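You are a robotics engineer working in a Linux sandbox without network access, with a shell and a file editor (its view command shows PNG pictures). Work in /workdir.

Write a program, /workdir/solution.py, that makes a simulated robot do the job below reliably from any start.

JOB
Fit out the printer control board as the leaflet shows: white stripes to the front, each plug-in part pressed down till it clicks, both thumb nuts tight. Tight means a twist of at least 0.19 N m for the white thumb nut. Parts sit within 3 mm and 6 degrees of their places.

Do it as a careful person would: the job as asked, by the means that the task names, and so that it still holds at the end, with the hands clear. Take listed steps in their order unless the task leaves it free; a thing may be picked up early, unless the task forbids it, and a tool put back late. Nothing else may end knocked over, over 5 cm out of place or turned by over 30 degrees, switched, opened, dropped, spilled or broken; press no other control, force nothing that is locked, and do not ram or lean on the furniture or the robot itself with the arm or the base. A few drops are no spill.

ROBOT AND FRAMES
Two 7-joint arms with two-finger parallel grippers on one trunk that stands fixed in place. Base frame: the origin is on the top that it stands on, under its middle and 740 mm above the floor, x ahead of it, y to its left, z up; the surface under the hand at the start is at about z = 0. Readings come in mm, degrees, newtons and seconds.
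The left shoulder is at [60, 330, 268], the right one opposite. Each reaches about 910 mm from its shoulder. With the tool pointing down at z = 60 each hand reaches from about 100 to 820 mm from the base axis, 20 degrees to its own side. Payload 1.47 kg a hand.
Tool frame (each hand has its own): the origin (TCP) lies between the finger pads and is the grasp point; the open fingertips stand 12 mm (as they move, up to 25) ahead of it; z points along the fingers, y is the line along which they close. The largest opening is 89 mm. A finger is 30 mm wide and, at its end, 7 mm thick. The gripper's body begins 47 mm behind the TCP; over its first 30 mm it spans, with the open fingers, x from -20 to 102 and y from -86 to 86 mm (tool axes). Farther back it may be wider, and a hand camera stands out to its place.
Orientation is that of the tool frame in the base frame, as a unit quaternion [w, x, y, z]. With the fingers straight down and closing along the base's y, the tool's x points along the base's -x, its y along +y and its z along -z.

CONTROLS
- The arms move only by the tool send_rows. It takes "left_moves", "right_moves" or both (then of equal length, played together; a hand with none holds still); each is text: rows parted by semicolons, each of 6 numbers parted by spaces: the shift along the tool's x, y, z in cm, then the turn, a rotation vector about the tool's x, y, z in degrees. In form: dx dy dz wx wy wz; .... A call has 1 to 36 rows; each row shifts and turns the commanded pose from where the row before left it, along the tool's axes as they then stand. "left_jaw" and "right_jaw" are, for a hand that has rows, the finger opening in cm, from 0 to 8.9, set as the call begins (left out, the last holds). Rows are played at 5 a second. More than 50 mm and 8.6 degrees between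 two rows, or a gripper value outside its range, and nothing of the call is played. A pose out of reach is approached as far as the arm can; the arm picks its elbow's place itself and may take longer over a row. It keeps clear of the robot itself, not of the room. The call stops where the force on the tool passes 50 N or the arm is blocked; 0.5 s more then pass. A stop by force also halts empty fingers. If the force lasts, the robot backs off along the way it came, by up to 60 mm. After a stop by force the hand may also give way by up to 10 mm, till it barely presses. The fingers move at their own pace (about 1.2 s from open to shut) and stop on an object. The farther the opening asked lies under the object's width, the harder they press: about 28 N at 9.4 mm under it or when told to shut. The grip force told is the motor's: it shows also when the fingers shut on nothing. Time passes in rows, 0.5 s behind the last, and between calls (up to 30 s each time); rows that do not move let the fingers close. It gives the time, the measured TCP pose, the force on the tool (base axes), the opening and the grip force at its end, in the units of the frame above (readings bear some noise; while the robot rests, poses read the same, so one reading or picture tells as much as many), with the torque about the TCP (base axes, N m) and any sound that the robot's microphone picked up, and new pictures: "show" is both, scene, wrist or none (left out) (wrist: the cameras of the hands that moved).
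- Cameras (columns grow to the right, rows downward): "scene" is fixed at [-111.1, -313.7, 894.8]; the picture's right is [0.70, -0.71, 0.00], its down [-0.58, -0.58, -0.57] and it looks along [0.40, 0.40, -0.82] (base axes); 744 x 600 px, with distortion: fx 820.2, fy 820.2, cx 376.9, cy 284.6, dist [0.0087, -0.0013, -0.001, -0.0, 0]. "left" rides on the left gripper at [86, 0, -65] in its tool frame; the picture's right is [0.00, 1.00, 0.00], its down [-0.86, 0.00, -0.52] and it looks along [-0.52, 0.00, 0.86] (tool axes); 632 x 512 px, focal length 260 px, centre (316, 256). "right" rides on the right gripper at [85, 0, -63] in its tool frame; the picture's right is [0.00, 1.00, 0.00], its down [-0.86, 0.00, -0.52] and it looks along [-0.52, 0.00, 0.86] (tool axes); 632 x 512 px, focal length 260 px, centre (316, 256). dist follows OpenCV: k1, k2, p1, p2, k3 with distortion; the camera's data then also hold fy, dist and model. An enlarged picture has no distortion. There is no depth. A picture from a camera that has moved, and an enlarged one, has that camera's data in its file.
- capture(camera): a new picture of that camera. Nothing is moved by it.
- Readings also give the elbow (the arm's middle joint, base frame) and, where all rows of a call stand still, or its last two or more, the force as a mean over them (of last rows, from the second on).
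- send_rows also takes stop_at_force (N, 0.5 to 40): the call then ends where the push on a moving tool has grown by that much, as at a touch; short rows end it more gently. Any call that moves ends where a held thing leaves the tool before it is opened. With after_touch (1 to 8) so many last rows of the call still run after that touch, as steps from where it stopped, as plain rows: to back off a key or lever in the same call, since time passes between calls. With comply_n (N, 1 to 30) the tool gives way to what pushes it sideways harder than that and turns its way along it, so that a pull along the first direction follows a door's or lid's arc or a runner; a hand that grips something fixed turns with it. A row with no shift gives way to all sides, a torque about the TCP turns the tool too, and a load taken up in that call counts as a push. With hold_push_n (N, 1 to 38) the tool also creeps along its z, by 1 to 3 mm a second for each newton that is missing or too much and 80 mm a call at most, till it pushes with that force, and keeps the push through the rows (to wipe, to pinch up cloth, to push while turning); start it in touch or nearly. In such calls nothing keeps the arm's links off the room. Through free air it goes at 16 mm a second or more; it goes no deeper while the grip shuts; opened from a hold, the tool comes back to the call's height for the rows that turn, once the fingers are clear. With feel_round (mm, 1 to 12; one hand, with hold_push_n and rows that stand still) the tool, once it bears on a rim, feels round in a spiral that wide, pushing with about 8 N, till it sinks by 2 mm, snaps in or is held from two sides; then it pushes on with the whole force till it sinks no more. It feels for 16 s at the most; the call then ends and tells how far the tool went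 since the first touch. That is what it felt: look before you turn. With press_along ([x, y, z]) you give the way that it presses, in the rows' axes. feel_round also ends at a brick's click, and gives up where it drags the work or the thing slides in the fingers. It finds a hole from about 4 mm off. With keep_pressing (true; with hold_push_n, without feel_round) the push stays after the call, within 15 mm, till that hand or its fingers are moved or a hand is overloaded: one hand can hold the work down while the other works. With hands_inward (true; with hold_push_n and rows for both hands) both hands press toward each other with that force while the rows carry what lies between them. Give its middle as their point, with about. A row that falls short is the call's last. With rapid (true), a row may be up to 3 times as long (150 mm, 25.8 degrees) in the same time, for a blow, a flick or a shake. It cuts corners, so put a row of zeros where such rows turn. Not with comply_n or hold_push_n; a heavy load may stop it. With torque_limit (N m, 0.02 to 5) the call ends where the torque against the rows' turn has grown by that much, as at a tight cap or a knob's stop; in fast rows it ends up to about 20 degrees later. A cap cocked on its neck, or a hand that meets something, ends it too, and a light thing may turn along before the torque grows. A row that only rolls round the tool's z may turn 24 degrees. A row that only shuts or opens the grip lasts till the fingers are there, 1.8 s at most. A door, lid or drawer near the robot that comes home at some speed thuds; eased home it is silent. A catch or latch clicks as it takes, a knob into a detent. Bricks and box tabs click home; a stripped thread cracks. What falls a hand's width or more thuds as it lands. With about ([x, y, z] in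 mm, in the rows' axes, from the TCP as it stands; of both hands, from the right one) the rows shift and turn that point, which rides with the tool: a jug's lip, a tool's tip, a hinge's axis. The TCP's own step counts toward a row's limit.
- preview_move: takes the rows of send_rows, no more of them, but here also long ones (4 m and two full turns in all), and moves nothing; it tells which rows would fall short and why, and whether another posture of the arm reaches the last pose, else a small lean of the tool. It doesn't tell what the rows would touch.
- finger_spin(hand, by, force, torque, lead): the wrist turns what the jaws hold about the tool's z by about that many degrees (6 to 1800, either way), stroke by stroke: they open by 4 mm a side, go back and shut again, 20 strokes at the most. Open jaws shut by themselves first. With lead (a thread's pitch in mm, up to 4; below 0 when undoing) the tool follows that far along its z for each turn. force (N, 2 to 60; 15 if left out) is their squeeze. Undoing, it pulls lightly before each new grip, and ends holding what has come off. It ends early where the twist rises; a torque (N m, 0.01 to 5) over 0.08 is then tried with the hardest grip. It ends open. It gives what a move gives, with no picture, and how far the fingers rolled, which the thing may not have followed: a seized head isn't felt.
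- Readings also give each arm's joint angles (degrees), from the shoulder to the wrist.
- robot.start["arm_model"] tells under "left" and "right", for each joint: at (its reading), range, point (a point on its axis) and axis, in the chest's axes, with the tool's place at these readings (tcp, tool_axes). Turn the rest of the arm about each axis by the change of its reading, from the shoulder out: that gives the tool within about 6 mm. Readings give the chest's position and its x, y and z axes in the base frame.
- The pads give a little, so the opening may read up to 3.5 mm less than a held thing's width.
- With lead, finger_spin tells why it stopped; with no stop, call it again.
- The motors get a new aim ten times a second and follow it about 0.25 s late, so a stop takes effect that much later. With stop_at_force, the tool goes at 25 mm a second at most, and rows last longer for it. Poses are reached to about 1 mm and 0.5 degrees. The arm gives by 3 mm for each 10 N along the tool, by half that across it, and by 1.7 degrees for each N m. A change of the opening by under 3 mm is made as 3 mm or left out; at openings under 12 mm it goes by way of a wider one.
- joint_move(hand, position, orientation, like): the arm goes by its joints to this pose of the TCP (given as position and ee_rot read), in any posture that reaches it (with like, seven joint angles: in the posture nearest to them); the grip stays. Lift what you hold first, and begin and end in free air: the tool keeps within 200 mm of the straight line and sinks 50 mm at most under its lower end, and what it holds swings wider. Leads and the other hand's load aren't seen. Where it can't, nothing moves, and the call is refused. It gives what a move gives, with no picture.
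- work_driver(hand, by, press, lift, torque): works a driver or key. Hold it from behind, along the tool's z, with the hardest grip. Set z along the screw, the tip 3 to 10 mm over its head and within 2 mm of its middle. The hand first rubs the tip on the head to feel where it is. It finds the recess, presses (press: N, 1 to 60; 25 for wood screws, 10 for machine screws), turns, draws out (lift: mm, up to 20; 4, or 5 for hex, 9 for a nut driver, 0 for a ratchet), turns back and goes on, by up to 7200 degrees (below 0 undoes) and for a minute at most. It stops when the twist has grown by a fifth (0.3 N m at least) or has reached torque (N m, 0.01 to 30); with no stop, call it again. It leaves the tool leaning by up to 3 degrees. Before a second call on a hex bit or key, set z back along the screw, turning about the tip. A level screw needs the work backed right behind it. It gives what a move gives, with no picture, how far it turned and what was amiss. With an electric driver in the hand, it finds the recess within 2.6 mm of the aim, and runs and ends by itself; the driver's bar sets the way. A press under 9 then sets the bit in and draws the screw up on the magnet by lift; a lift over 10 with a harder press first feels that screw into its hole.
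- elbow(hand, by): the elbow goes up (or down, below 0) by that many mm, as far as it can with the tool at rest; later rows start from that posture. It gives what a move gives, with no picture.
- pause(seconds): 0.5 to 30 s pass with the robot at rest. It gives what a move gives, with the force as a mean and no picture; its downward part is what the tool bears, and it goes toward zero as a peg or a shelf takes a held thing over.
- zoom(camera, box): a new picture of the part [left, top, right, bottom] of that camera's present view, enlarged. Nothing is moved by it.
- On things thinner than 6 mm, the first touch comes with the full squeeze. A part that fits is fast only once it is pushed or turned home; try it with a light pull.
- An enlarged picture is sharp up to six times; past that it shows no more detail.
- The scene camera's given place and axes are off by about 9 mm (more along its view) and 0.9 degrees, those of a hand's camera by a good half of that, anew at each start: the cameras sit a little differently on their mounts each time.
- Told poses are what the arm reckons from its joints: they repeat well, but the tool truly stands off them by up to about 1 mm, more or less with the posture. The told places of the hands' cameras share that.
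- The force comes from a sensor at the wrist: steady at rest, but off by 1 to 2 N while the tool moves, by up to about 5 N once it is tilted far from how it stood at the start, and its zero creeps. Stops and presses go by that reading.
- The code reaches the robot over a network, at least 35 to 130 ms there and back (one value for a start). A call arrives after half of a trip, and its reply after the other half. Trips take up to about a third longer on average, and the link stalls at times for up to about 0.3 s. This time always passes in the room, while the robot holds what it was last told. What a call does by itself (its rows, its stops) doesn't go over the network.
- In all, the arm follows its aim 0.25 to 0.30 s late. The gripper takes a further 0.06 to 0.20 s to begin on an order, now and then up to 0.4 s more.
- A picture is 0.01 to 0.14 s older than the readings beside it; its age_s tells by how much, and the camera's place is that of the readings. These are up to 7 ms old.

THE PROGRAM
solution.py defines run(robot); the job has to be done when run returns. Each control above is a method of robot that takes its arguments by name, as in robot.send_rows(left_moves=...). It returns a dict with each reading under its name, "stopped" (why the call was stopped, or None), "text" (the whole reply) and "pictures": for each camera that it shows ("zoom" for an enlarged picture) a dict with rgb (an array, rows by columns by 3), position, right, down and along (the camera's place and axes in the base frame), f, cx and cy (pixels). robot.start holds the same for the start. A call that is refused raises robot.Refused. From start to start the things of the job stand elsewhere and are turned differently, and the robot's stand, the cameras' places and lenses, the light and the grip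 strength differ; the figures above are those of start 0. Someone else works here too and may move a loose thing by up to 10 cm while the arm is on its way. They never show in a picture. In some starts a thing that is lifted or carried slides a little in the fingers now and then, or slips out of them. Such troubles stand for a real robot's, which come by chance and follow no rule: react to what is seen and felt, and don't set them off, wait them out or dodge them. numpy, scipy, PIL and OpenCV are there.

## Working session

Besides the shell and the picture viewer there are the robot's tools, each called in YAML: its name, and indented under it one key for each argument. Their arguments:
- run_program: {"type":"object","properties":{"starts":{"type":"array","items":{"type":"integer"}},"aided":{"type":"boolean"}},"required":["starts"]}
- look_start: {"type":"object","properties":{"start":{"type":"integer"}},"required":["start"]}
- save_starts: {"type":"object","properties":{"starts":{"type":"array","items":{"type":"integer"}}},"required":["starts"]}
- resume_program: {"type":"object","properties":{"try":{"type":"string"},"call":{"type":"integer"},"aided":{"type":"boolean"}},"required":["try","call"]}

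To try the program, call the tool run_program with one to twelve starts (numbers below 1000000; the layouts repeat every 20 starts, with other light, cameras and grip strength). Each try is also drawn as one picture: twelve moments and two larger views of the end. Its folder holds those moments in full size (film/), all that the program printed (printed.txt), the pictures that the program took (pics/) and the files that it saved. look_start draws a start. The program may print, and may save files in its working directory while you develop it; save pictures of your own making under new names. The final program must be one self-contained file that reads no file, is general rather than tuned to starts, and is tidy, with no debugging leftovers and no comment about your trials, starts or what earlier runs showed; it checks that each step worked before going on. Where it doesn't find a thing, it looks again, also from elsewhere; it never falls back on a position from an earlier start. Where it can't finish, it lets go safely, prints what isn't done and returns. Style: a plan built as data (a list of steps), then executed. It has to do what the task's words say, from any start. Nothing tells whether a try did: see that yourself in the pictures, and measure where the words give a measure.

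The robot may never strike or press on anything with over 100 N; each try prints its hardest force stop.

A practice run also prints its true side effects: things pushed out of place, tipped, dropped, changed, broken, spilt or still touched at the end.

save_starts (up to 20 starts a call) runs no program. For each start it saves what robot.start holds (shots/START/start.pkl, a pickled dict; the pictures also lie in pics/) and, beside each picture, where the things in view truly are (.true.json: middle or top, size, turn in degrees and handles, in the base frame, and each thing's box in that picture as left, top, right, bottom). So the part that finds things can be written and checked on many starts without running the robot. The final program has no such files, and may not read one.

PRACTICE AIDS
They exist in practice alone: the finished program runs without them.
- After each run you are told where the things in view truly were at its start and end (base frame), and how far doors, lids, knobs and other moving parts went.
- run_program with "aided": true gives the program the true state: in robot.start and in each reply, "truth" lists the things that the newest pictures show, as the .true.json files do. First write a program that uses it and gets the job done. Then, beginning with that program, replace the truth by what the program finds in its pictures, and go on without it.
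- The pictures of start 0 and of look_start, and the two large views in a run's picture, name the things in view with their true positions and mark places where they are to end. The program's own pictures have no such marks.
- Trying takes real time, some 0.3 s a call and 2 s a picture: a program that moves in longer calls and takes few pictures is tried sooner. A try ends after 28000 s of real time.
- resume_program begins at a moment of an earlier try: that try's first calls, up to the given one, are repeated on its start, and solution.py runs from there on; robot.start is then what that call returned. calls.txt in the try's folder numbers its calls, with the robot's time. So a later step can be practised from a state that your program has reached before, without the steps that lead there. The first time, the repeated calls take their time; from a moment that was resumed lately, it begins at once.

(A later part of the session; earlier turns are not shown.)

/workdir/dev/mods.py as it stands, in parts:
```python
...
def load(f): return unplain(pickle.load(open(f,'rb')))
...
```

```bash
cd /workdir && cat dev/src/60_lookout.py dev/src/70_grips.py
```

```text
# ---------------------------------------------------------------- looking round

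STATIONS = ((510, 100), (150, 120), (240, 340), (490, 350))
LIKELY, SURE = 0.45, 0.65
Overview = namedtuple("Overview", "arm view hidden table light")


def cube_round(point, half_side):
    return np.array(list(itertools.product((-1, 1), repeat=3))) * half_side + point


def mount_from_fingers(arm, view):
    """The camera's mount, from where the open fingers show in its picture."""
    sight = Sight(view, fingers_shape(arm.opening), lambda values: inverse(arm.mount @ twist(values)))
    fit = fit_edges([sight], (8, 8, 8, 0.1, 0.1, 0.3), (15, 12, 8, 5, 3, 2, 1, 0.7))
    return arm.mount @ twist(fit.values * (fit.support > 0.4))


class Lookout:
    """Keeps the room's list of things true to what the hands' cameras see."""

    def __init__(self, rig):
        self.rig, self.room = rig, rig.room
        self.board = None
        fixed = np.concatenate([MAST[:8]] + [arm.column for arm in rig.arms])
        self.room.open_up(lambda points: np.any([np.linalg.norm(points - b[:3], axis=1) < b[3] + 45 for b in fixed], axis=0))

    def others(self, arm, view, point, without=()):
        """The known shapes that may hide a point or show behind it, each with its placing in the view."""
        near = [(thing.kind.shape, thing.pose) for thing in self.room.things
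                if thing not in without and thing.distance(point[None])[0] < 50]
        near += [(fingers_shape(hand.opening), hand.pose) for hand in self.rig.arms
                 if hand is arm or np.linalg.norm(hand.pose[:3, 3] - point) < 100]
        return [(shape, inverse(view.pose) @ pose) for shape, pose in near]

    def overview(self, arm):
        """A whole picture and what its pixels show. It also sets the camera's colour balance."""
        view = self.rig.look(arm)
        hidden = ball_silhouettes(view, np.r_[MAST, arm.column, arm.balls(arm.joints[None])[0][0], self.rig.other(arm).body()])
        hidden |= grown(silhouette(view, fingers_shape(arm.opening).solids, arm.pose), 5)
        hidden[int(view.project(carry(arm.pose, (22, 0, -32)))[1]):] = True
        table = self.room.bare_table(view, hidden)
        if table.mean() > 0.05:
            change = np.float32(PAINTS["table"] / np.median(view.rgb[table], axis=0))
            arm.gains, view.rgb, view.blurs = arm.gains * change, view.rgb * change, {}
        return Overview(arm, view, hidden, table, table_light(view, table))

    def study(self, overview, kinds, point, known=None):
        """The thing of one of these kinds at a point, from an enlarged picture and those of a known thing; or None."""
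        column, row = np.clip(overview.view.project(point), 0, overview.view.size - 1).astype(int)
        half_side = max(kind.shape.radius for kind in kinds) * 0.7 + 10
        view = self.rig.zoom(overview.arm, cube_round(point, half_side), overview.light[row, column])
        if view is None:
            return None
        shots = [Shot(view, self.others(overview.arm, view, point, without=[known]))]
        on_board = self.board and self.board.distance(np.array([[*point[:2], 5]]))[0] < -4
        levels = (0, PCB_TOP, SOCKET_TOP) if on_board else (0,)
        thing = recognise(shots + list(known.shots[:2] if known else ()), kinds, point, levels)
        if known and known.shots and not (thing and thing.quality > SURE):
            thing = max([thing, recognise(shots, kinds, point, levels)], key=lambda found: found.quality if found else 0)
        return thing if thing and thing.quality > LIKELY else None

    def review(self, overview, is_wanted):
        """Forgets the things that are gone from their places, and studies anew those that are wanted or unsure."""
        view, seen = overview.view, []
        for thing in [thing for thing in self.room.things if not thing.fixed]:
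            outline = silhouette(view, thing.kind.shape.solids, thing.pose)
            if outline.sum() < 20 or not view.shows(view.project(thing.middle), 10) or overview.hidden[outline].mean() > 0.3:
                continue
            if overview.table[outline].mean() > 0.5:
                self.room.things.remove(thing)
            elif is_wanted(thing):
                kinds = [kind for kind in KINDS if set(kind.colours.split()) & set(thing.kind.colours.split())
                         and 0.5 < kind.shape.radius / thing.kind.shape.radius < 2]
                again = self.study(overview, kinds, thing.middle, thing)
                if again:
                    vars(thing).update(vars(again))
                    seen.append(thing)
        return seen

    def discover(self, overview, within, search_board):
        """Studies the spots of colour that no known thing explains."""
        view, things, tried = overview.view, self.room.things, []
        masks, board = paint_masks(view, overview.light), silhouette(view, BOARD.shape.solids, self.board.pose)
        sockets = [solid for solid in BOARD.shape.solids if solid.paint == PAINT["green"]]
        masks["green"] &= ~grown(silhouette(view, sockets, self.board.pose), 3)
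        for name in ("red",) if search_board else ("red", "orange", "white"):
            masks[name] &= ~grown(board, 2)
        while True:
            new = ~grown(self.room.silhouettes(view, [self.board]) | overview.hidden, 3)
            spots = spots_in(view, {name: mask & new for name, mask in masks.items()}, overview.table | board)
            spot = next((spot for spot in spots if kinds_like(spot) and within(spot.point)
                         and all(np.linalg.norm(spot.point - point) > 12 for point in tried)), None)
            if spot is None:
                return
            tried.append(spot.point)
            thing = self.study(overview, kinds_like(spot), spot.point)
            if thing and all(other.distance(thing.middle[None])[0] > 1 for other in things):
                things.append(thing)

    def scan(self, arm, centre, radius, is_wanted=lambda thing: thing.quality < SURE, search_board=False):
        """Takes in what the camera sees within a radius of the centre. Returns the known things that it saw anew."""
        def within(point):
            return np.linalg.norm((point - centre)[:2]) < radius

        overview = self.overview(arm)
        seen = self.review(overview, lambda thing: within(thing.middle) and is_wanted(thing))
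        self.discover(overview, within, search_board)
        self.room.carve(overview.view, (overview.table | grown(self.room.silhouettes(overview.view), 7)) & ~overview.hidden)
        return seen

    def tour(self, offset=(0, 0)):
        """Takes each camera over its half of the table, and yields its arm at each station."""
        for arm in self.rig.arms:
            self.rig.step_aside(self.rig.other(arm))
            for x, y in np.add(STATIONS, offset):
                if self.rig.go_to_any(arm, viewpoints(arm, np.array([x, y * np.sign(arm.points[0, 1]), 470]), 0)):
                    yield arm

    def find_board(self):
        for arm in itertools.chain(self.rig.arms, self.tour(), self.tour((-40, -60))):
            _, view, hidden, table, light = overview = self.overview(arm)
            self.room.carve(view, table)
            for spot in spots_in(view, {"red": grown(paint_masks(view, light)["red"] & ~hidden, 3)}, table):
                board = 130 < spot.length < 210 and self.study(overview, [BOARD], spot.point)
                if board:
                    board.fixed = True
                    return board
        raise Trouble("the board is nowhere to be seen")

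    def calibrate(self):
        """Finds the board, and how the cameras truly sit, from pictures of the board and of the fingers."""
        rig, arms = self.rig, self.rig.arms
        for arm in arms:
            rig.glide(arm, shift(0, 0, max(400 - arm.pose[2, 3], 0)) @ arm.pose, pace=45, opening=WIDEST)
            arm.mount = mount_from_fingers(arm, rig.look(arm))
        self.board = board = self.find_board()
        self.room.things.append(board)
        sights, sigmas = [], [3, 3, 3, 0.6, 0.6, 0.6] * 2 + [10, 10, 1, 0.1, 0.1, 3] + [0.15, 0.15, 0.3, 2, 2, 2] * 2

        def add_sights(arm, first):
            own = 6 * arms.index(arm)
            view = rig.zoom(arm, carry(board.pose, BOARD.shape.corners[:8]))
            overview = self.overview(arm)
            self.room.carve(overview.view, overview.table)
            sights.append(Sight(overview.view, fingers_shape(arm.opening), lambda values: inverse(
                arm.mount @ twist(values[own:][:6])) @ about(Z * 5, twist(values[18 + own:][:6]))))
            sights.append(Sight(view, BOARD.shape, lambda values: inverse(
                shift(values[first:][:3]) @ view.pose @ twist(values[own:][:6])) @ board.pose @ twist(values[12:18])))
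            sigmas.extend([0.3] * 3)

        for arm in arms:
            rig.step_aside(rig.other(arm))
            for bearing in (-85, 0, 85):
                if rig.go_to_any(arm, viewpoints(arm, board.middle, 450, 20, (bearing - 20, bearing, bearing + 20))):
                    add_sights(arm, len(sigmas))
        fit = fit_edges(sights, sigmas, (6, 4, 2.5, 1.5, 1, 0.7))
        log("calib", fit.values[:30].reshape(-1, 6), fit.values[30:], fit.support)
        if fit.support < 0.4:
            raise Trouble("the cameras could not be calibrated on the board")
        for index, arm in enumerate(arms):
            arm.mount = arm.mount @ twist(fit.values[6 * index:][:6])
        board.pose = board.pose @ twist(fit.values[12:18])

    def survey(self, offset=(0, 0)):
        for arm in self.tour(offset):
            self.scan(arm, carry(arm.pose, arm.mount[:3, 3]) - X * 30, 230)

    def find_load(self, arm, helper=None, on_board=False):
        """Finds how the load lies between the flat pads, where it can only slide and turn in their plane.

        Returns its pose as the helper reckons it, and the board's pose as the arm reckons it.
        """
        load, board = arm.load, self.board
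        shape, centre = load.kind.shape, carry(arm.pose, load.middle)
        axes = shift(load.middle) @ aligning(Z, (load.middle - arm.mount[:3, 3]) * (1, 0, 1))

        def load_pose(values):
            return arm.pose @ axes @ twist([values[0], 0, values[1], 0, values[2], 0]) @ inverse(axes) @ load.pose

        def board_pose(values):
            return about(centre, twist(values[7:])) @ board.pose

        def placing(hand, view, pose_for):
            return lambda values: (inverse(view.pose) @ shift(arm.pose[:3, 1] * values[3] if hand is arm else values[4:7])
                                   @ pose_for(values))

        sights = []
        spots = [(x, 0, 0) for x, _ in STUDS.values()] if load.kind is BRIDGE else [shape.middle]
        for hand, spot in itertools.product([arm, helper] if helper else [arm], spots):
            point = carry(arm.pose @ load.pose, spot)
            view = self.rig.zoom(hand, cube_round(point - 8 * on_board * Z, min(shape.radius * 0.7, 25) + 5 + 10 * on_board))
            if view:
                sights.append(Sight(view, shape, placing(hand, view, load_pose), self.others(hand, view, point)))
                if on_board:
                    others = self.others(hand, view, point, [board]) + [(shape, sights[-1].placing(np.zeros(13)))]
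                    sights.append(Sight(view, BOARD.shape, placing(hand, view, board_pose), others))
        fit = fit_edges(sights, (3, 3 if helper else 0.25, 5, 0.4, *[0.7] * 6, 0.2, 0.2, 0.2), (3, 2, 1.2, 0.7, 0.5, 0.4))
        log("  load", dump("sights", [(s.view, s.shape, s.placing(fit.values), s.others) for s in sights]),
            fit.values[:4], fit.values[4:7] if helper else fit.values[7:10] if on_board else "", round(fit.support, 2), fit.samples, fit.spread[:3])
        load.pose = inverse(arm.pose) @ load_pose(fit.values)
        return shift(fit.values[4:7]) @ arm.pose @ load.pose, board_pose(fit.values)


# ---------------------------------------------------------------- grips

Grip = namedtuple("Grip", "tool width contact")
PAD = np.float32([(-15, -30), (15, -30), (15, 0), (-15, 0)])


def grip_on(kind, along, camera_side, tip):
    """The tool's pose in the thing's frame, with the fingertips level with tip and centred on what lies between them."""
    axes, spans = tool_frame(along, camera_side, tip), []
    for solid in kind.shape.solids:
        corners = carry(inverse(axes), solid.corners)
        area = cv2.intersectConvexConvex(cv2.convexHull(np.float32(corners[:, ::2])), PAD)[0]
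        if area > 0.2:
            spans.append((corners[:, 1].min(), corners[:, 1].max(), area))
    low, high, area = np.transpose(spans or [(0, 0, 0)])
    width = high.max() - low.min()
    contact = min(area[low < low.min() + 0.3].sum(), area[high > high.max() - 0.3].sum())
    return Grip(axes @ shift(0, (low.min() + high.max()) / 2, -tip_reach(width)), width, contact)


@functools.cache
def head_grips(kind):
    """Grips from above, closing front to back: those in which a part is fitted."""
    bearings = range(0, 360, 30) if kind is NUT else (0, 180)
    first = 15 * (kind is NUT)
    return [grip_on(kind, -Z, carry(turn(Z, first + bearing), X), (0, 0, height)) for height in kind.head for bearing in bearings]


@functools.cache
def foot_grips(kind):
    """Grips from the side or from below that leave the head free for the other hand."""
    grips = []
    for side, slope in itertools.product((X, -X, Y, -Y), range(0, 91, 15)):
        lean = turn(np.cross(Z, side), slope)
        along, camera_side = carry(lean, -side), carry(lean, -Z)
        reach = kind.shape.corners @ side
        for depth in [*(reach.min() + np.array([-3, 0.4, 1.2, 2.5, 4.5, 7, 10])), -FINGER_HALF_WIDTH]:
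            grips.append(grip_on(kind, along, camera_side, side * depth + Z * kind.waist + camera_side * FINGER_HALF_WIDTH))
    return [grip for grip in grips if grip.contact > 10 and grip.width < WIDEST - 12]


def shifting_grips(thing):
    """Any grips from about above, to take a thing to where it can be gripped better."""
    kind, up, grips = thing.kind, thing.pose[2, :3], []
    for closing in (X, -X, Y, -Y, Z, -Z):
        if abs(closing @ up) < 0.7:
            for lean, aside, deep in itertools.product((0, -20, 20), (0, -9, 9, -14, 14), (4, 7, 11)):
                along = carry(turn(closing, lean), unit(closing * (closing @ up) - up))
                camera_side = np.cross(closing, along)
                top = ((kind.shape.corners - kind.shape.middle) @ along).min()
                grips.append(grip_on(kind, along, camera_side, kind.shape.middle + camera_side * aside + along * (top + deep)))
    return [grip for grip in grips if grip.contact > 4 and grip.width < WIDEST - 12]


def held(kind, grip, seen):
    """The thing in the tool's frame, once the pads have squared it up. Before that, it was seen at a pose there."""
    load = Thing(kind, inverse(grip.tool))
    load.pose = shift((carry(seen, kind.shape.middle) - load.middle) * (1, 0, 1)) @ load.pose
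    return load


def finger_room(room, tool, width, gap, without):
    """How far the fingers stay from other things as they come in with a gap on each side, and close."""
    way_in = np.array([tool @ shift(0, 0, -back) for back in (0, 12, 25)])
    balls = np.r_[placed_balls(way_in, finger_balls(width + 2 * gap)), placed_balls(tool[None], finger_balls(width))]
    return room.clearance(balls, without, floor=-1.3).min()
```

```bash
cd /workdir && cat dev/src/75_hands.py dev/src/80_fitting.py dev/x_debug.py dev/x_test.py dev/x_survey.py dev/mods.py dev/show.py dev/lg.sh dev/chk_survey.py
```

```text
# ---------------------------------------------------------------- picking up and passing on

HOVER = 60
Pick = namedtuple("Pick", "approach grip gap")


class Hands:
    """Picks things up and passes them from hand to hand."""

    def __init__(self, rig, lookout):
        self.rig, self.lookout, self.room = rig, lookout, rig.room

    def plan_pick(self, thing, grips, arms, from_here=False):
        options = []
        for grip in grips:
            tool = thing.pose @ grip.tool
            lean = angle_between(tool[:3, 2], -Z)
            if lean > 42 or (from_here and apart(arms[0].pose, tool)[1] > 35):
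                continue
            for gap in (6, 3):
                free = finger_room(self.room, tool, grip.width, gap, [thing])
                if free > 1.5:
                    options.append((lean / 20 + 40 / grip.contact + 6 / gap, tool, grip, gap))
                    break
        options = sorted(options, key=lambda option: option[0])[:12]
        if not options:
            return None
        strokes = [[tool @ shift(0, 0, -HOVER), tool] for _, tool, _, _ in options]
        opening = max(grip.width for _, _, grip, _ in options) + 12
        ranked = [approach for arm in arms for approach in self.rig.approaches(
            arm, strokes, [option[0] for option in options], opening, self.rig.other(arm).column, 1 if from_here else 14)]
        best = min(ranked, key=lambda approach: approach.cost, default=None)
        return best and Pick(best, *options[best.choice][2:])

    def pick(self, thing, grips):
        """Takes the thing in one of these grips. Returns the arm that holds it, or None if there is no room for them."""
        rig = self.rig
        plan = self.plan_pick(thing, grips, rig.arms)
        if not plan:
            return None
        arm = plan.approach.arm
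        rig.step_aside(rig.other(arm), arm.body(plan.approach.posture))
        rig.set_jaws(arm, plan.grip.width + 2 * plan.gap)
        rig.travel(plan.approach)
        if thing not in self.lookout.scan(arm, thing.middle, 60, lambda other: other is thing or other.quality < SURE):
            raise Trouble(f"the {thing.kind.name} is not where it was")
        plan = self.plan_pick(thing, grips, [arm], from_here=True)
        if not plan:
            raise Trouble(f"the {thing.kind.name} lies otherwise than it seemed")
        above, tool = plan.approach.poses
        log("pick", arm.name, difference(np.eye(4), plan.grip.tool), plan.grip[1:], plan.gap)
        rig.glide(arm, above, tool @ shift(0, 0, -22), opening=plan.grip.width + 2 * plan.gap)
        log(" err", difference(arm.aim, arm.pose), arm.opening)
        blocked = rig.glide(arm, tool, pace=4, stop_at_force=7)["stopped"]
        log(" err", difference(tool, arm.pose), arm.force)
        dump("at_grip", self.rig.zoom(arm, cube_round(thing.middle, 20)), thing)
        rig.set_jaws(arm, 0)
        log(" closed", arm.opening, arm.force, difference(tool, arm.pose))
        self.room.things.remove(thing)
        arm.load = held(thing.kind, plan.grip, inverse(arm.pose) @ thing.pose)
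        rig.glide(arm, above, pace=12)
        log(" lifted", arm.opening, arm.force)
        self.lookout.find_load(arm)
        return arm

    def plan_meeting(self, giver, grips):
        """Approaches for both arms to where they meet, low over the table and leaning away from each other."""
        rig, taker = self.rig, self.rig.other(giver)
        hold = inverse(giver.load.pose)
        middle = giver.load.kind.shape.middle
        to_giver = -hold[:3, 2]
        toward = unit(Z - to_giver)
        up = unit(Z + to_giver) if to_giver[2] > -0.9 else hold[:3, 0]
        up = unit(up - toward * (up @ toward))
        axes = frame(np.array([np.cross(toward, up), toward, up]))
        side = np.sign(taker.points[0, 1])
        places = [(x, y, z) for x in (170, 230, 300) for y in (-60, 0, 60) for z in (85, 130)]
        ground = self.room.clearance(np.array([(x, y, 30, 0) for x, y, _ in places], float), floor=-100)
        options = [(z / 45 - min(free, 70) / 25 + abs(yaw) / 40,
                    shift(x, y, z) @ turn(Z, 90 - 90 * side + yaw) @ turn(X, tilt) @ axes @ shift(-middle))
                   for (x, y, z), free in zip(places, ground) for yaw in (-25, 0, 25) for tilt in (0, -12)]
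        options = sorted(options, key=lambda option: option[0])[:40]
        offers = rig.approaches(giver, [[part @ hold, part @ hold @ shift(0, 0, -45)] for _, part in options],
                                [cost for cost, _ in options], other_body=taker.column, seeds=8)
        plans = []
        for offer in offers[:8]:
            part = options[offer.choice][1]
            strokes = [[part @ grip.tool @ shift(0, 0, -45), part @ grip.tool] for grip in grips]
            low_camera = [1.0 * (stroke[0][2, 0] < 0) for stroke in strokes]
            body = np.concatenate([giver.column] + [balls[0] for balls in giver.balls(offer.posture[None])[:3]])
            for reach in rig.approaches(taker, strokes, low_camera, grips[0].width + 14, body)[:1]:
                plans.append((offer.cost + reach.cost, offer, reach))
        if not plans:
            raise Trouble("the hands find no place to meet")
        return min(plans, key=lambda plan: plan[0])[1:]

    def pass_on(self, giver):
        """The other hand takes the load by its head. Returns that arm."""
        rig, taker, kind = self.rig, self.rig.other(giver), giver.load.kind
        grips = head_grips(kind)[:2]
        offer, reach = self.plan_meeting(giver, grips)
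        grip = grips[reach.choice]
        log("meet", offer.cost, offer.poses[0][:3, 3], offer.poses[0][:3, 2], reach.cost, reach.choice, offer.posture, reach.posture)
        rig.step_aside(taker, giver.body(offer.posture))
        rig.travel(offer)
        rig.set_jaws(taker, grip.width + 14)
        rig.travel(reach)
        part = self.lookout.find_load(giver, taker)[0]
        tool = part @ grip.tool
        log(" correction", difference(reach.poses[1], tool))
        rig.glide(taker, tool @ shift(0, 0, -20))
        rig.glide(taker, tool, pace=4, stop_at_force=5)
        log(" err", difference(tool, taker.pose), taker.force, giver.force)
        rig.set_jaws(taker, 0)
        log(" closed", taker.opening, grip.width, taker.force, giver.force)
        rig.set_jaws(giver, giver.opening + 14)
        taker.load, giver.load = held(kind, grip, inverse(taker.pose) @ part), None
        rig.glide(giver, giver.aim @ shift(0, 0, -45), pace=12)
        log(" released", taker.opening, taker.force)
        self.lookout.find_load(taker, giver)
        return taker


# ---------------------------------------------------------------- fitting

class Fitter:
    def __init__(self, rig, lookout, hands):
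        self.rig, self.lookout, self.hands, self.room = rig, lookout, hands, rig.room

    def fetch(self, kind):
        things = [thing for thing in self.room.things if thing.kind is kind and not thing.fixed]
        for thing in sorted(things, key=lambda thing: -thing.quality):
            arm = self.hands.pick(thing, head_grips(kind))
            if arm:
                return arm
            arm = self.hands.pick(thing, foot_grips(kind))
            if arm:
                return self.hands.pass_on(arm)
        raise Trouble("no pick")

    def bring(self, arm, seat):
        """Takes the load over its seat on the board. Returns the seat in the way the load is turned, as the arm reckons it."""
        rig, kind, board = self.rig, arm.load.kind, self.lookout.board
        seats = [seat @ turn(Z, angle) for angle in range(0, 360, kind.period)]
        strokes = [[board.pose @ seat @ shift(0, 0, height) @ inverse(arm.load.pose) for height in (kind.depth + 55, 0)]
                   for seat in seats]
        approach = rig.approaches(arm, strokes, other_body=rig.other(arm).column)[0]
        seat = seats[approach.choice]
        rig.step_aside(rig.other(arm), arm.body(approach.posture))
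        rig.travel(approach)
        rig.glide(arm, board.pose @ seat @ shift(0, 0, kind.depth + 6) @ inverse(arm.load.pose), pace=12)
        return self.lookout.find_load(arm, on_board=True)[1] @ seat

    def enter(self, arm, seat):
        rig, depth = self.rig, arm.load.kind.depth

        def at(height):
            return seat @ shift(0, 0, height) @ inverse(arm.load.pose)

        def off():
            return difference(seat, arm.pose @ arm.load.pose)

        for attempt in range(4):
            rig.glide(arm, at(depth + 2.5), pace=3)
            log(" above", off())
            free = arm.force[2]
            rig.glide(arm, at(depth - 3), pace=1.2)
            log(" in?", off(), arm.force)
            if arm.force[2] - free < 2.5:
                return
            if attempt:
                rig.play(arm, [arm.aim] * 2, hold_push_n=9, feel_round=2.5)
                log(" felt", off(), arm.force)
                if off()[2] < depth - 2:
                    return
            rig.glide(arm, shift(0, 0, 7) @ arm.pose)
            self.lookout.find_load(arm, on_board=True)
        raise Trouble("does not go in")

    def press(self, arm, limit, seat, free):
        rig, clicks = self.rig, self.rig.clicks
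        for _ in range(14):
            push = arm.force - free
            if push[2] > limit or rig.clicks > clicks:
                break
            rig.play(arm, [shift(*push[:2] * 0.15, -2) @ arm.aim])
            log(" press", difference(seat, arm.pose @ arm.load.pose), arm.force)
        rig.glide(arm, shift((arm.force - free) * (0.15, 0.15, 0.3)) @ arm.aim)
        log(" eased", difference(seat, arm.pose @ arm.load.pose), arm.force)

    def let_go(self, arm, seat):
        self.rig.set_jaws(arm, arm.opening + 8)
        thing, arm.load = Thing(arm.load.kind, seat, fixed=True), None
        self.room.things.append(thing)
        self.rig.glide(arm, shift(0, 0, 50) @ arm.aim, pace=12)
        view = self.rig.zoom(arm, cube_round(thing.middle, thing.kind.shape.radius * 0.7 + 10))
        others = self.lookout.others(arm, view, thing.middle, [thing])
        found = refine([Shot(view, others)], thing, (1, 1, 1, 3, 3, 3), (2, 1.2, 0.7, 0.5))
        log(" seated", dump("seated", view, found, others), difference(seat, found.pose), found.quality)

    def plug(self, kind, place):
        arm = self.fetch(kind)
        seat = self.bring(arm, shift(*place, SOCKET_TOP - kind.depth))
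        free = arm.force
        self.enter(arm, seat)
        self.press(arm, 32, seat, free)
        self.let_go(arm, seat)

    def lay(self, kind, place):
        arm = self.fetch(kind)
        seat = self.bring(arm, shift(*place, POST_TOP))
        free = arm.force
        self.enter(arm, seat)
        self.rig.glide(arm, shift(0, 0, 5 - kind.depth) @ arm.aim, pace=2, stop_at_force=6)
        self.press(arm, 5, seat, free)
        self.let_go(arm, seat)
import pickle as _pk, time as _tm, os as _os, traceback as _tb
np.set_printoptions(precision=2,suppress=True,linewidth=200)
_LOG=open('log.txt','w',buffering=1); _N=[0,0.0,0]; _os.makedirs('dump',exist_ok=True)
def log(*a): print(f'[{_N[0]} {_N[1]:.0f}s]',*a,file=_LOG)
def _plain(o):
    if isinstance(o,View): return ('View',cv2.imencode('.png',np.clip(o.rgb*.8+.5,0,255).astype('u1'))[1],o.focal,o.centre,o.tool,o.pose)
    if isinstance(o,Kind): return ('Kind',o.name)
    if isinstance(o,Thing): return ('Thing',o.kind.name,o.pose,o.quality,o.fixed)
    if isinstance(o,Shape): return ('Shape',[tuple(s) for s in o.solids])
    if isinstance(o,(list,tuple)): return [_plain(x) for x in o]
    if isinstance(o,dict): return {k:_plain(v) for k,v in o.items()}
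    return o
def dump(tag,*o):
    _N[2]+=1; n=f'{_N[2]:03d}_{tag}'; _pk.dump(_plain(o),open(f'dump/{n}.pkl','wb')); return n
def _th(t): return 'None' if t is None else f'{t.kind.name} {t.middle.round(1)} up{t.pose[2,:3]} q{t.quality:.2f}'
_recognise=recognise
def recognise(shots,kinds,point,*a):
    t=_recognise(shots,kinds,point,*a); log('  rec',dump('rec',shots[0][0],t,shots[0][1],kinds,point,a,shots[1:]),len(shots),point[:2].round(),'->',_th(t)); return t
_call=Rig.call
def call(self,control,**k):
    r=_call(self,control,**k); _N[0]+=1; _N[1]=r['clock']
    extra=[l for l in r['text'].split('\n') if l and not l.startswith(('left_','right_','chest','clock','left joints allow','right joints allow'))]
    if extra or r['stopped']: log('    reply',control,r['stopped'],'|',' / '.join(extra)[:400])
    return r
Rig.call=call
_init=Trouble.__init__
def _tinit(self,*a): _init(self,*a); log('TROUBLE',*a)
Trouble.__init__=_tinit
def dump_room(rig): _pk.dump((np.packbits(rig.room.unseen),_plain(rig.room.things),[a.mount for a in rig.arms]),open('room.pkl','wb'))
def _unplain(o):
    KN={k.name:k for k in (*KINDS,BOARD)}
    if isinstance(o,tuple) and o[0]=='Thing': return Thing(KN[o[1]],o[2],o[3],fixed=o[4])
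    if isinstance(o,list): return [_unplain(x) for x in o]
    return o
def _save(rig,name):
    _pk.dump((np.packbits(rig.room.unseen),_plain(rig.room.things),[a.mount for a in rig.arms],[a.gains for a in rig.arms],[_plain(a.load) for a in rig.arms],[a.aim for a in rig.arms]),open(name,'wb'))
def _restore(robot,name,start):
    now=robot.start; robot.start=_pk.load(open(f'/workdir/shots/{start}/start.pkl','rb')); rig=Rig(robot); eyes=Lookout(rig)
    u,things,m,g,l,*aims=_pk.load(open('/workdir/runs/'+name,'rb'))
    rig.room.unseen=np.unpackbits(u)[:rig.room.unseen.size].reshape(rig.room.unseen.shape)>0; rig.room.things[:]=_unplain(things); eyes.board=rig.room.things[0]
    for i,a in enumerate(rig.arms): a.read(now); a.mount=m[i]; a.gains=g[i]; a.load=_unplain(l[i]); a.aim=aims[0][i] if aims else a.pose
    return rig,eyes
class _Counted:
    def __init__(s,robot,n=0): s.r=robot; s.n=n; s.start=robot.start; s.Refused=robot.Refused
    def __getattr__(s,k):
        def f(**a): s.n+=1; return getattr(s.r,k)(**a)
        return f
START,TRY,CALL,FIRST=0,'016_start0',91,0
def run(robot):
    robot=_Counted(robot,CALL)
    try:
        rig,eyes=_restore(robot,f'{TRY}/state{CALL}.pkl',START); hands=Hands(rig,eyes); fitter=Fitter(rig,eyes,hands)
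        for arm,p in zip(rig.arms,((460,280,0),(180,-180,0))):
            rig.go_to_any(arm,viewpoints(arm,np.array(p),330,15)); eyes.scan(arm,np.array(p),80,lambda t:True)
        for i,(f,k,p) in enumerate([(fitter.plug,BLUE_FUSE,FUSE_SOCKETS['15 A']),(fitter.plug,WIDE_BLOCK,TERMINAL_SOCKETS['POWER']),(fitter.plug,NARROW_BLOCK,TERMINAL_SOCKETS['BED']),(fitter.plug,RADIO,RADIO_SOCKET),(fitter.lay,BRIDGE,(0,20))][FIRST:]):
            _save(rig,f'state{robot.n}.pkl'); log('=====',k.name,robot.n)
            try: f(k,p)
            except Trouble:
                if any(a.load for a in rig.arms): raise
        _save(rig,f'state{robot.n}.pkl'); log('=====',robot.n)
    except Exception: log(_tb.format_exc()[-600:])
def run(robot):
    rig=Rig(robot); eyes=Lookout(rig); m0=[a.mount for a in rig.arms]
    try:
        eyes.calibrate(); log('board',difference(shift(0,0,0)@turn(Z,-90),eyes.board.pose),[difference(m,a.mount) for m,a in zip(m0,rig.arms)],_tm.process_time())
        eyes.survey()
    finally: dump_room(rig)
    log('cpu',_tm.process_time())
    a=rig.arms[0]
    if rig.go_to_any(a,viewpoints(a,eyes.board.pose[:3,3]+[270,0,130],430,55,(0,))): dump('leaflet',rig.zoom(a,eyes.board.pose[:3,3]+[[200,-190,0],[200,190,0],[340,-190,266],[340,190,266]]))
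import glob,os
_d=os.path.dirname(os.path.abspath(__file__))
for _f in sorted(glob.glob(_d+'/src/*.py')): exec(compile(open(_f).read(),_f,'exec'))
import pickle,time,json,sys
np.set_printoptions(precision=2,suppress=True,linewidth=200)
def draw(view,shape,placing,others=(),reach=.6,k=1,gamma=.7,im=None):
    if im is None:
        im=np.clip((np.maximum(view.rgb,0)/255.)**gamma*255,0,255).astype('u1'); im=cv2.resize(im,None,fx=k,fy=k,interpolation=cv2.INTER_CUBIC)
    o=outline_of(view,shape,placing,others)
    if len(o.points)>5:
        f,c=seek_edges(view,o,reach); e=np.abs(((f-o.pixels)*o.normals).sum(1))*o.scale
        for p,cc,ee,s in zip(o.pixels,c,e,o.scale):
            cv2.circle(im,tuple((((p+.5)*k-.5)*16).astype(int)),16,(0,255,255) if cc>0 and ee<.12+s else (255,255,0) if cc>0 else (255,0,255),-1,cv2.LINE_AA,4)
    return im
def sheet(ims,cols,name='view/a.png',sc=1):
    if sc!=1: ims=[cv2.resize(i,None,fx=sc,fy=sc,interpolation=cv2.INTER_AREA) for i in ims]
    h=max(i.shape[0] for i in ims); w=max(i.shape[1] for i in ims); M=np.zeros((h*((len(ims)+cols-1)//cols),w*cols,3),'u1')
    for n,i in enumerate(ims): M[n//cols*h:n//cols*h+i.shape[0],n%cols*w:n%cols*w+i.shape[1]]=i
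    cv2.imwrite(name,M[...,::-1])
def fit_dims(make,dims,free,sights,sigmas,reaches,values=None,dsig=1.0):
    """sights: (view, placing(values), others). Also fits the named dims."""
    sigmas=np.asarray(sigmas,float); n=len(sigmas); values=np.zeros(n) if values is None else values.copy(); dims=dict(dims); d0=np.array([dims[k] for k in free])
    for reach in reaches:
        shape=make(**dims); alt=[make(**{**dims,k:dims[k]+.01}) for k in free]; E=[];J=[];W=[];G=[]
        for view,placing,others in sights:
            T=placing(values); o=outline_of(view,shape,T,others)
            if len(o.points)<6: continue
            f,c=seek_edges(view,o,reach)
            er=lambda T,pts:((view.pixels(carry(T,pts))-f)*o.normals).sum(1)*o.scale
            e=er(T,o.points); cols=[]
            for s in np.eye(n)*.01:
                T2=placing(values+s); cols.append(er(T2,o.points)-e if np.abs(T2-T).max()>0 else 0*e)
            cols+=[er(T,a.edge_points(o.edges,o.shares,o.outward))-e for a in alt]
            E.append(e);J.append(np.array(cols).T/.01);W.append(c*min(1,200/len(c)));G.append(o.scale)
        E,J,W,G=map(np.concatenate,(E,J,W,G)); sg=np.r_[sigmas,np.full(len(free),dsig)]; cur=np.r_[values,np.array([dims[k] for k in free])-d0]; step=0*cur
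        for cut in (1.5,1.2,1,.8,.6,.6,.6):
            w=np.clip(1-((E+J@step)/np.maximum(cut*reach,1.2*G))**2,0,1)**2*W/(.06+.3*G+.1*reach)**2
            N=J.T@(J*w[:,None])+np.diag(sg**-2.); step=-np.linalg.solve(N,J.T@(w*E)+cur/sg**2)
        values+=step[:n]
        for k,s in zip(free,step[n:]): dims[k]+=s
    r=E+J@step; sd=np.sqrt(np.diag(np.linalg.inv(N)))[n:]
    print('support',np.mean((np.abs(r)<.12+G)&(W>0)).round(2),'med',np.median(np.abs(r[W>0])).round(3))
    print(', '.join(f'{k}={dims[k]:.2f}'+(f'(±{s:.2f})' if s>.06 else '') for k,s in zip(free,sd)))
    return dims,values
KN={k.name:k for k in (*KINDS,BOARD)}
def unplain(o):
    if isinstance(o,tuple):
        if o[0]=='View':
            v=View(dict(rgb=cv2.imdecode(o[1],1),f=o[2],cx=o[3][0]+.5,cy=o[3][1]+.5),o[4],inverse(o[4])@o[5],1.25); return v
        if o[0]=='Kind': return KN[o[1]]
        if o[0]=='Thing': return Thing(KN[o[1]],o[2],o[3],fixed=o[4])
        if o[0]=='Shape': return Shape(Solid(*s) for s in o[1])
    if isinstance(o,list): return [unplain(x) for x in o]
    if isinstance(o,dict): return {k:unplain(v) for k,v in o.items()}
    return o
def load(f): return unplain(pickle.load(open(f,'rb')))
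def truth(s):
    T={}
    for c in ('scene','left','right'):
        for t in json.load(open(f'/workdir/shots/{s%20}/pics/000_{c}.true.json'))['things']: T[(t['name'],tuple(t['centre']))]=t
    return list(T.values())
def th(t): return 'None' if t is None else f'{t.kind.name} {t.middle.round(1)} up{t.pose[2,:3]} q{t.quality:.2f}'
def room_of(d):
    u,things,m=pickle.load(open(d+'/room.pkl','rb')); r=Room(); r.unseen=np.unpackbits(u)[:r.unseen.size].reshape(r.unseen.shape)>0; r.things=unplain(things); return r,m
def room_map(r,k=3):
    r.distance_to_unknown(np.zeros((1,3))); H=(r.blocked*(np.arange(r.COUNTS[2])+1)).max(2)*6
    im=cv2.applyColorMap((H*255//300).astype('u1'),cv2.COLORMAP_TURBO)[...,::-1].copy(); im[H==0]=200
    im=cv2.resize(im,None,fx=k,fy=k,interpolation=cv2.INTER_NEAREST)
    for t in r.things:
        p=((carry(t.pose,t.kind.shape.corners)-r.CORNER)/6+.5)[:,1::-1]*k; cv2.polylines(im,[cv2.convexHull(p.astype('i4'))],True,PAINTS[t.kind.colours.split()[0]],1)
    return im[::-1,::-1]
def log(*a): print(*a)
def dump(*a): return ''
def rig_of(name,start):
    class R: pass
    R.start=pickle.load(open(f'/workdir/shots/{start%20}/start.pkl','rb')); rig=Rig(R); eyes=Lookout(rig)
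    u,things,m,g,l,*aims=pickle.load(open('/workdir/runs/'+name,'rb'))
    rig.room.unseen=np.unpackbits(u)[:rig.room.unseen.size].reshape(rig.room.unseen.shape)>0; rig.room.things[:]=unplain(things); eyes.board=rig.room.things[0]
    for i,a in enumerate(rig.arms): a.mount=m[i]; a.load=unplain(l[i])
    return rig,eyes
def why(rig,t,grips,top=6):
    r=rig.room; n=0; print(th(t))
    rows=[]
    for g in grips:
        tool=t.pose@g.tool; lean=angle_between(tool[:3,2],-Z)
        if lean<42: rows.append((max(finger_room(r,tool,g.width,gap,[t]) for gap in (6,3)),lean,g,tool))
    for f,lean,g,tool in sorted(rows,key=lambda x:-x[0])[:top]:
        print(' ',round(lean),carry(g.tool,(0,0,25.4)),'contact',round(g.contact),'fingers',round(f,1),'hand',[float(r.clearance(placed_balls((tool@shift(0,0,-h))[None],hand_balls(g.width+12))).min().round()) for h in (0,60)],
          [[round(float(a.cost),1) for a in rig.approaches(arm,[[tool@shift(0,0,-60),tool]],0,g.width+12,rig.other(arm).column)] for arm in rig.arms])
"""show.py rundir n n n ... [-r redo] [-c crop]"""
import sys; sys.path.insert(0,'/workdir/dev')
from mods import *
a=sys.argv[1:]; redo='-r' in a; ims=[]; crop='-c' in a
for n in a:
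    if n[0]=='-': continue
    if 'start' in n: d='runs/'+n; continue
    f=glob.glob(f'{d}/dump/{int(n):03d}_*')[0]; o=load(f)
    if 'sights' in f:
        cur={}
        for v,sh,pl,oth in o[0]:
            key=v.pose.tobytes()+v.centre.tobytes(); cur[key]=draw(v,sh,pl,[tuple(x) for x in oth],gamma=.8,im=cur.get(key))
        for im in cur.values(): cv2.putText(im,n,(4,20),0,.55,(255,255,0),2); ims.append(im)
        continue
    v=o[0]; t=o[1] if len(o)>1 else None; oth=[tuple(x) for x in o[2]] if len(o)>2 else []
    if redo and 'rec' in f: t=recognise([Shot(v,oth)]+[Shot(*x) for x in (o[6] if len(o)>6 else [])],o[3],o[4],*o[5])
    k=2 if crop else 1
    im=draw(v,t.kind.shape,inverse(v.pose)@t.pose,oth,k=k,gamma=.9) if t else cv2.resize(v.rgb.clip(0,255).astype('u1'),None,fx=k,fy=k)
    if crop: im=im[256:768,316:948].copy()
    cv2.putText(im,f'{n} {th(t)}',(4,20),0,.55,(255,255,0),2); ims.append(im)
sheet(ims,min(len(ims),2 if len(ims)==4 else 3 if len(ims)<10 else 4),sc=1 if len(ims)<5 else .8 if len(ims)<10 else .7)
#!/bin/bash
# lg.sh [run-dir] [from-pattern] [width]
d=${1:-$(ls -d runs/* | tail -1)}; [ -d "$d" ] || d=$(ls -d runs/$1* | head -1); echo $d
sed -n "/${2:-.}/,\$p" $d/log.txt | sed 's/np.float64//g; s/  */ /g; s/\[ /[/g; s/ \]/]/g; s/reply send_rows None | //' | cut -c1-${3:-190}
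import sys; sys.path.insert(0,'dev')
from mods import *
ims=[]
for d in sorted(glob.glob(f'runs/{sys.argv[1]}_start*')):
    s=int(d.split('start')[1]); r,m=room_of(d); T=truth(s); o=[]; E=[]
    for t in r.things[1:]:
        b=min(T,key=lambda u:np.linalg.norm(u['centre']-t.middle)); e=t.middle-b['centre']
        if np.linalg.norm(e)>3 or not all(w in b['name'] for w in t.kind.name.split()) or t.quality<.6: o.append(f"{th(t)} vs {b['name']} {e.round(1)}")
        else: E.append(e)
    print(s,len(r.things)-1,'things; rms',np.sqrt(np.mean(np.square(E),0)),[l.strip()[-150:] for l in open(d+'/log.txt') if 'board [' in l and 'rec' not in l or 'cpu' in l or 'TROUBLE' in l],*o,sep='\n   ' if o else ' ')
    ims.append(room_map(r))
sheet(ims,3)
```

View /workdir/start0/pics/000_scene.png

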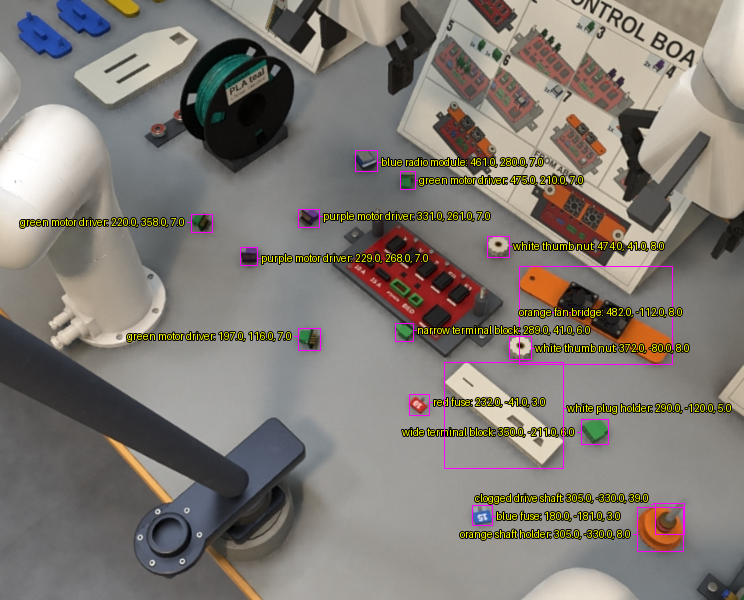

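```bash
cd /workdir && grep -h "  load" runs/01[3-7]*/log.txt | sed 's/  */ /g' | cut -c1-130 | head -30; python3 - <<'E'
import json
for s in (0,1,2,3):
    for t in json.load(open(f'/workdir/shots/{s}/pics/000_scene.true.json'))['things']:
        if 'terminal' in t['name'] or (s==0 and 'nut' in t['name']): print({k:v for k,v in t.items() if k!='box'})
E
cat dev/build.py
```

```text
[4 113s] load 001_sights [ 0.22 0. -0.03 -0.14 0.56 -0.05 0. 0. 0. -0.21 0.56 -0.16 -0.02 0.02 0.06] 0.93 740 [0.29 0.09 0.31 0.81
[34 78s] load 040_sights [-1.72 -0.18 1.87 0.05 0.85 0.37 0. 0. 0. 0. 0. 0. 0. 0. 0. ] 0.76 135 [0.53 0.04 0.51 0.45 0.7 0.7 0.7 ]
[8 80s] load 004_sights [ 0.18 -0.18 -0.01 -0.47 1.2 -0.19 0. 0. 0. 0. 0. 0. 0. 0. 0. ] 0.77 133 [0.02 0.05 0.25 0.28 0.7 0.7 0.7 
[13 91s] load 005_sights [ 0.07 0.02 -0.81 0.6 1.81 -0.13 -0.13 -0.3 0.42 0. 0. 0. 0. 0. 0. ] 0.6 178 [0.05 0.05 0.74 0.62 0.7 0.7
[18 99s] load 006_sights [-0.29 -0.41 -0.52 3.32 0.23 -3.3 0.04 0.04 0.4 0. 0. 0. 0. 0. 0. ] 0.83 137 [0.04 0.16 0.42 0.53 0.7 0.7
[22 108s] load 007_sights [ 0.04 -0.03 0. -1.96 0.23 2.06 0. 0. 0. -0.46 0.49 -0.03 -0.04 0. -0.04] 0.95 455 [0.06 0.29 0.24 1.09 
[25 113s] load 008_sights [-0.01 0.1 0. -1.8 -0.3 1.12 0. 0. 0. -0.15 0.14 -0.04 -0.04 -0. 0.02] 0.94 508 [0.05 0.27 0.24 0.92 0.0
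[9 102s] load 006_sights [0.49 0.04 1.04 0.02] 0.8 91 [0.02 0.25 0.35]
[16 113s] load 007_sights [-0.02 -0.43 -0.61 0.09] [-0.28 -0.41 0.03] 0.87 223 [0.03 0.36 0.23]
[21 120s] load 008_sights [-0.26 0.88 -0.03 -0.05] [0.68 0.51 0.74] 0.89 143 [0.03 0.23 0.32]
[27 131s] load 009_sights [-0.11 -0. 0.14 -0.03] [ 0.1 -0.36 0.14] 0.93 721 [0.05 0.25 1.48]
[46 155s] load 013_sights [-0.27 0.18 -0.65 -0.08] 0.87 255 [0.06 0.21 0.5 ]
[49 160s] load 014_sights [-0. -0.01 -0.04 -0.05] [-0.03 -0.17 -0.18] 0.92 639 [0.05 0.21 0.43]
[52 163s] load 015_sights [-0. -0.02 0.01 -0.04] [-0.16 -0.23 -0.1 ] 0.92 644 [0.05 0.21 0.43]
{'name': 'wide terminal block', 'centre': [350.0, -211.0, 6.0], 'size': [22.0, 12.0, 23.0], 'yaw': -106.0, 'tilt': 90, 'foot_top_z': [0.0, 12.0]}
{'name': 'narrow terminal block', 'centre': [289.0, 41.0, 6.0], 'size': [12.0, 12.0, 23.0], 'yaw': 67.0, 'tilt': 90, 'foot_top_z': [0.0, 12.0]}
{'name': 'white thumb nut', 'centre': [474.0, 41.0, 8.0], 'size': [27.0, 27.0, 15.0], 'yaw': -113.0, 'tilt': 0, 'foot_top_z': [0.0, 15.0]}
{'name': 'white thumb nut', 'centre': [372.0, -80.0, 8.0], 'size': [27.0, 27.0, 15.0], 'yaw': -63.0, 'tilt': 0, 'foot_top_z': [0.0, 15.0]}
{'name': 'wide terminal block', 'centre': [380.0, -256.0, 6.0], 'size': [22.0, 12.0, 23.0], 'yaw': 167.0, 'tilt': 90, 'foot_top_z': [0.0, 12.0]}
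{'name': 'narrow terminal block', 'centre': [410.0, -209.0, 6.0], 'size': [12.0, 12.0, 23.0], 'yaw': 59.0, 'tilt': 90, 'foot_top_z': [0.0, 12.0]}
{'name': 'wide terminal block', 'centre': [159.0, -115.0, 6.0], 'size': [22.0, 12.0, 23.0], 'yaw': -164.0, 'tilt': 90, 'foot_top_z': [0.0, 12.0]}
{'name': 'narrow terminal block', 'centre': [223.0, -154.0, 6.0], 'size': [12.0, 12.0, 23.0], 'yaw': 27.0, 'tilt': 90, 'foot_top_z': [0.0, 12.0]}
{'name': 'wide terminal block', 'centre': [176.0, 16.0, 6.0], 'size': [22.0, 12.0, 23.0], 'yaw': -78.0, 'tilt': 90, 'foot_top_z': [0.0, 12.0]}
{'name': 'narrow terminal block', 'centre': [519.0, -318.0, 6.0], 'size': [12.0, 12.0, 23.0], 'yaw': -140.0, 'tilt': 90, 'foot_top_z': [0.0, 12.0]}
"""python3 dev/build.py [extra.py]  -> solution.py (src + optional dev tail)"""
import glob,sys
s=''.join(open(f).read() for f in sorted(glob.glob('/workdir/dev/src/*.py')))
for f in sys.argv[1:]: s+='\n\n'+open(f).read()
open('/workdir/solution.py','w').write(s); compile(s,'solution.py','exec'); print(len(s.splitlines()),'lines')
```

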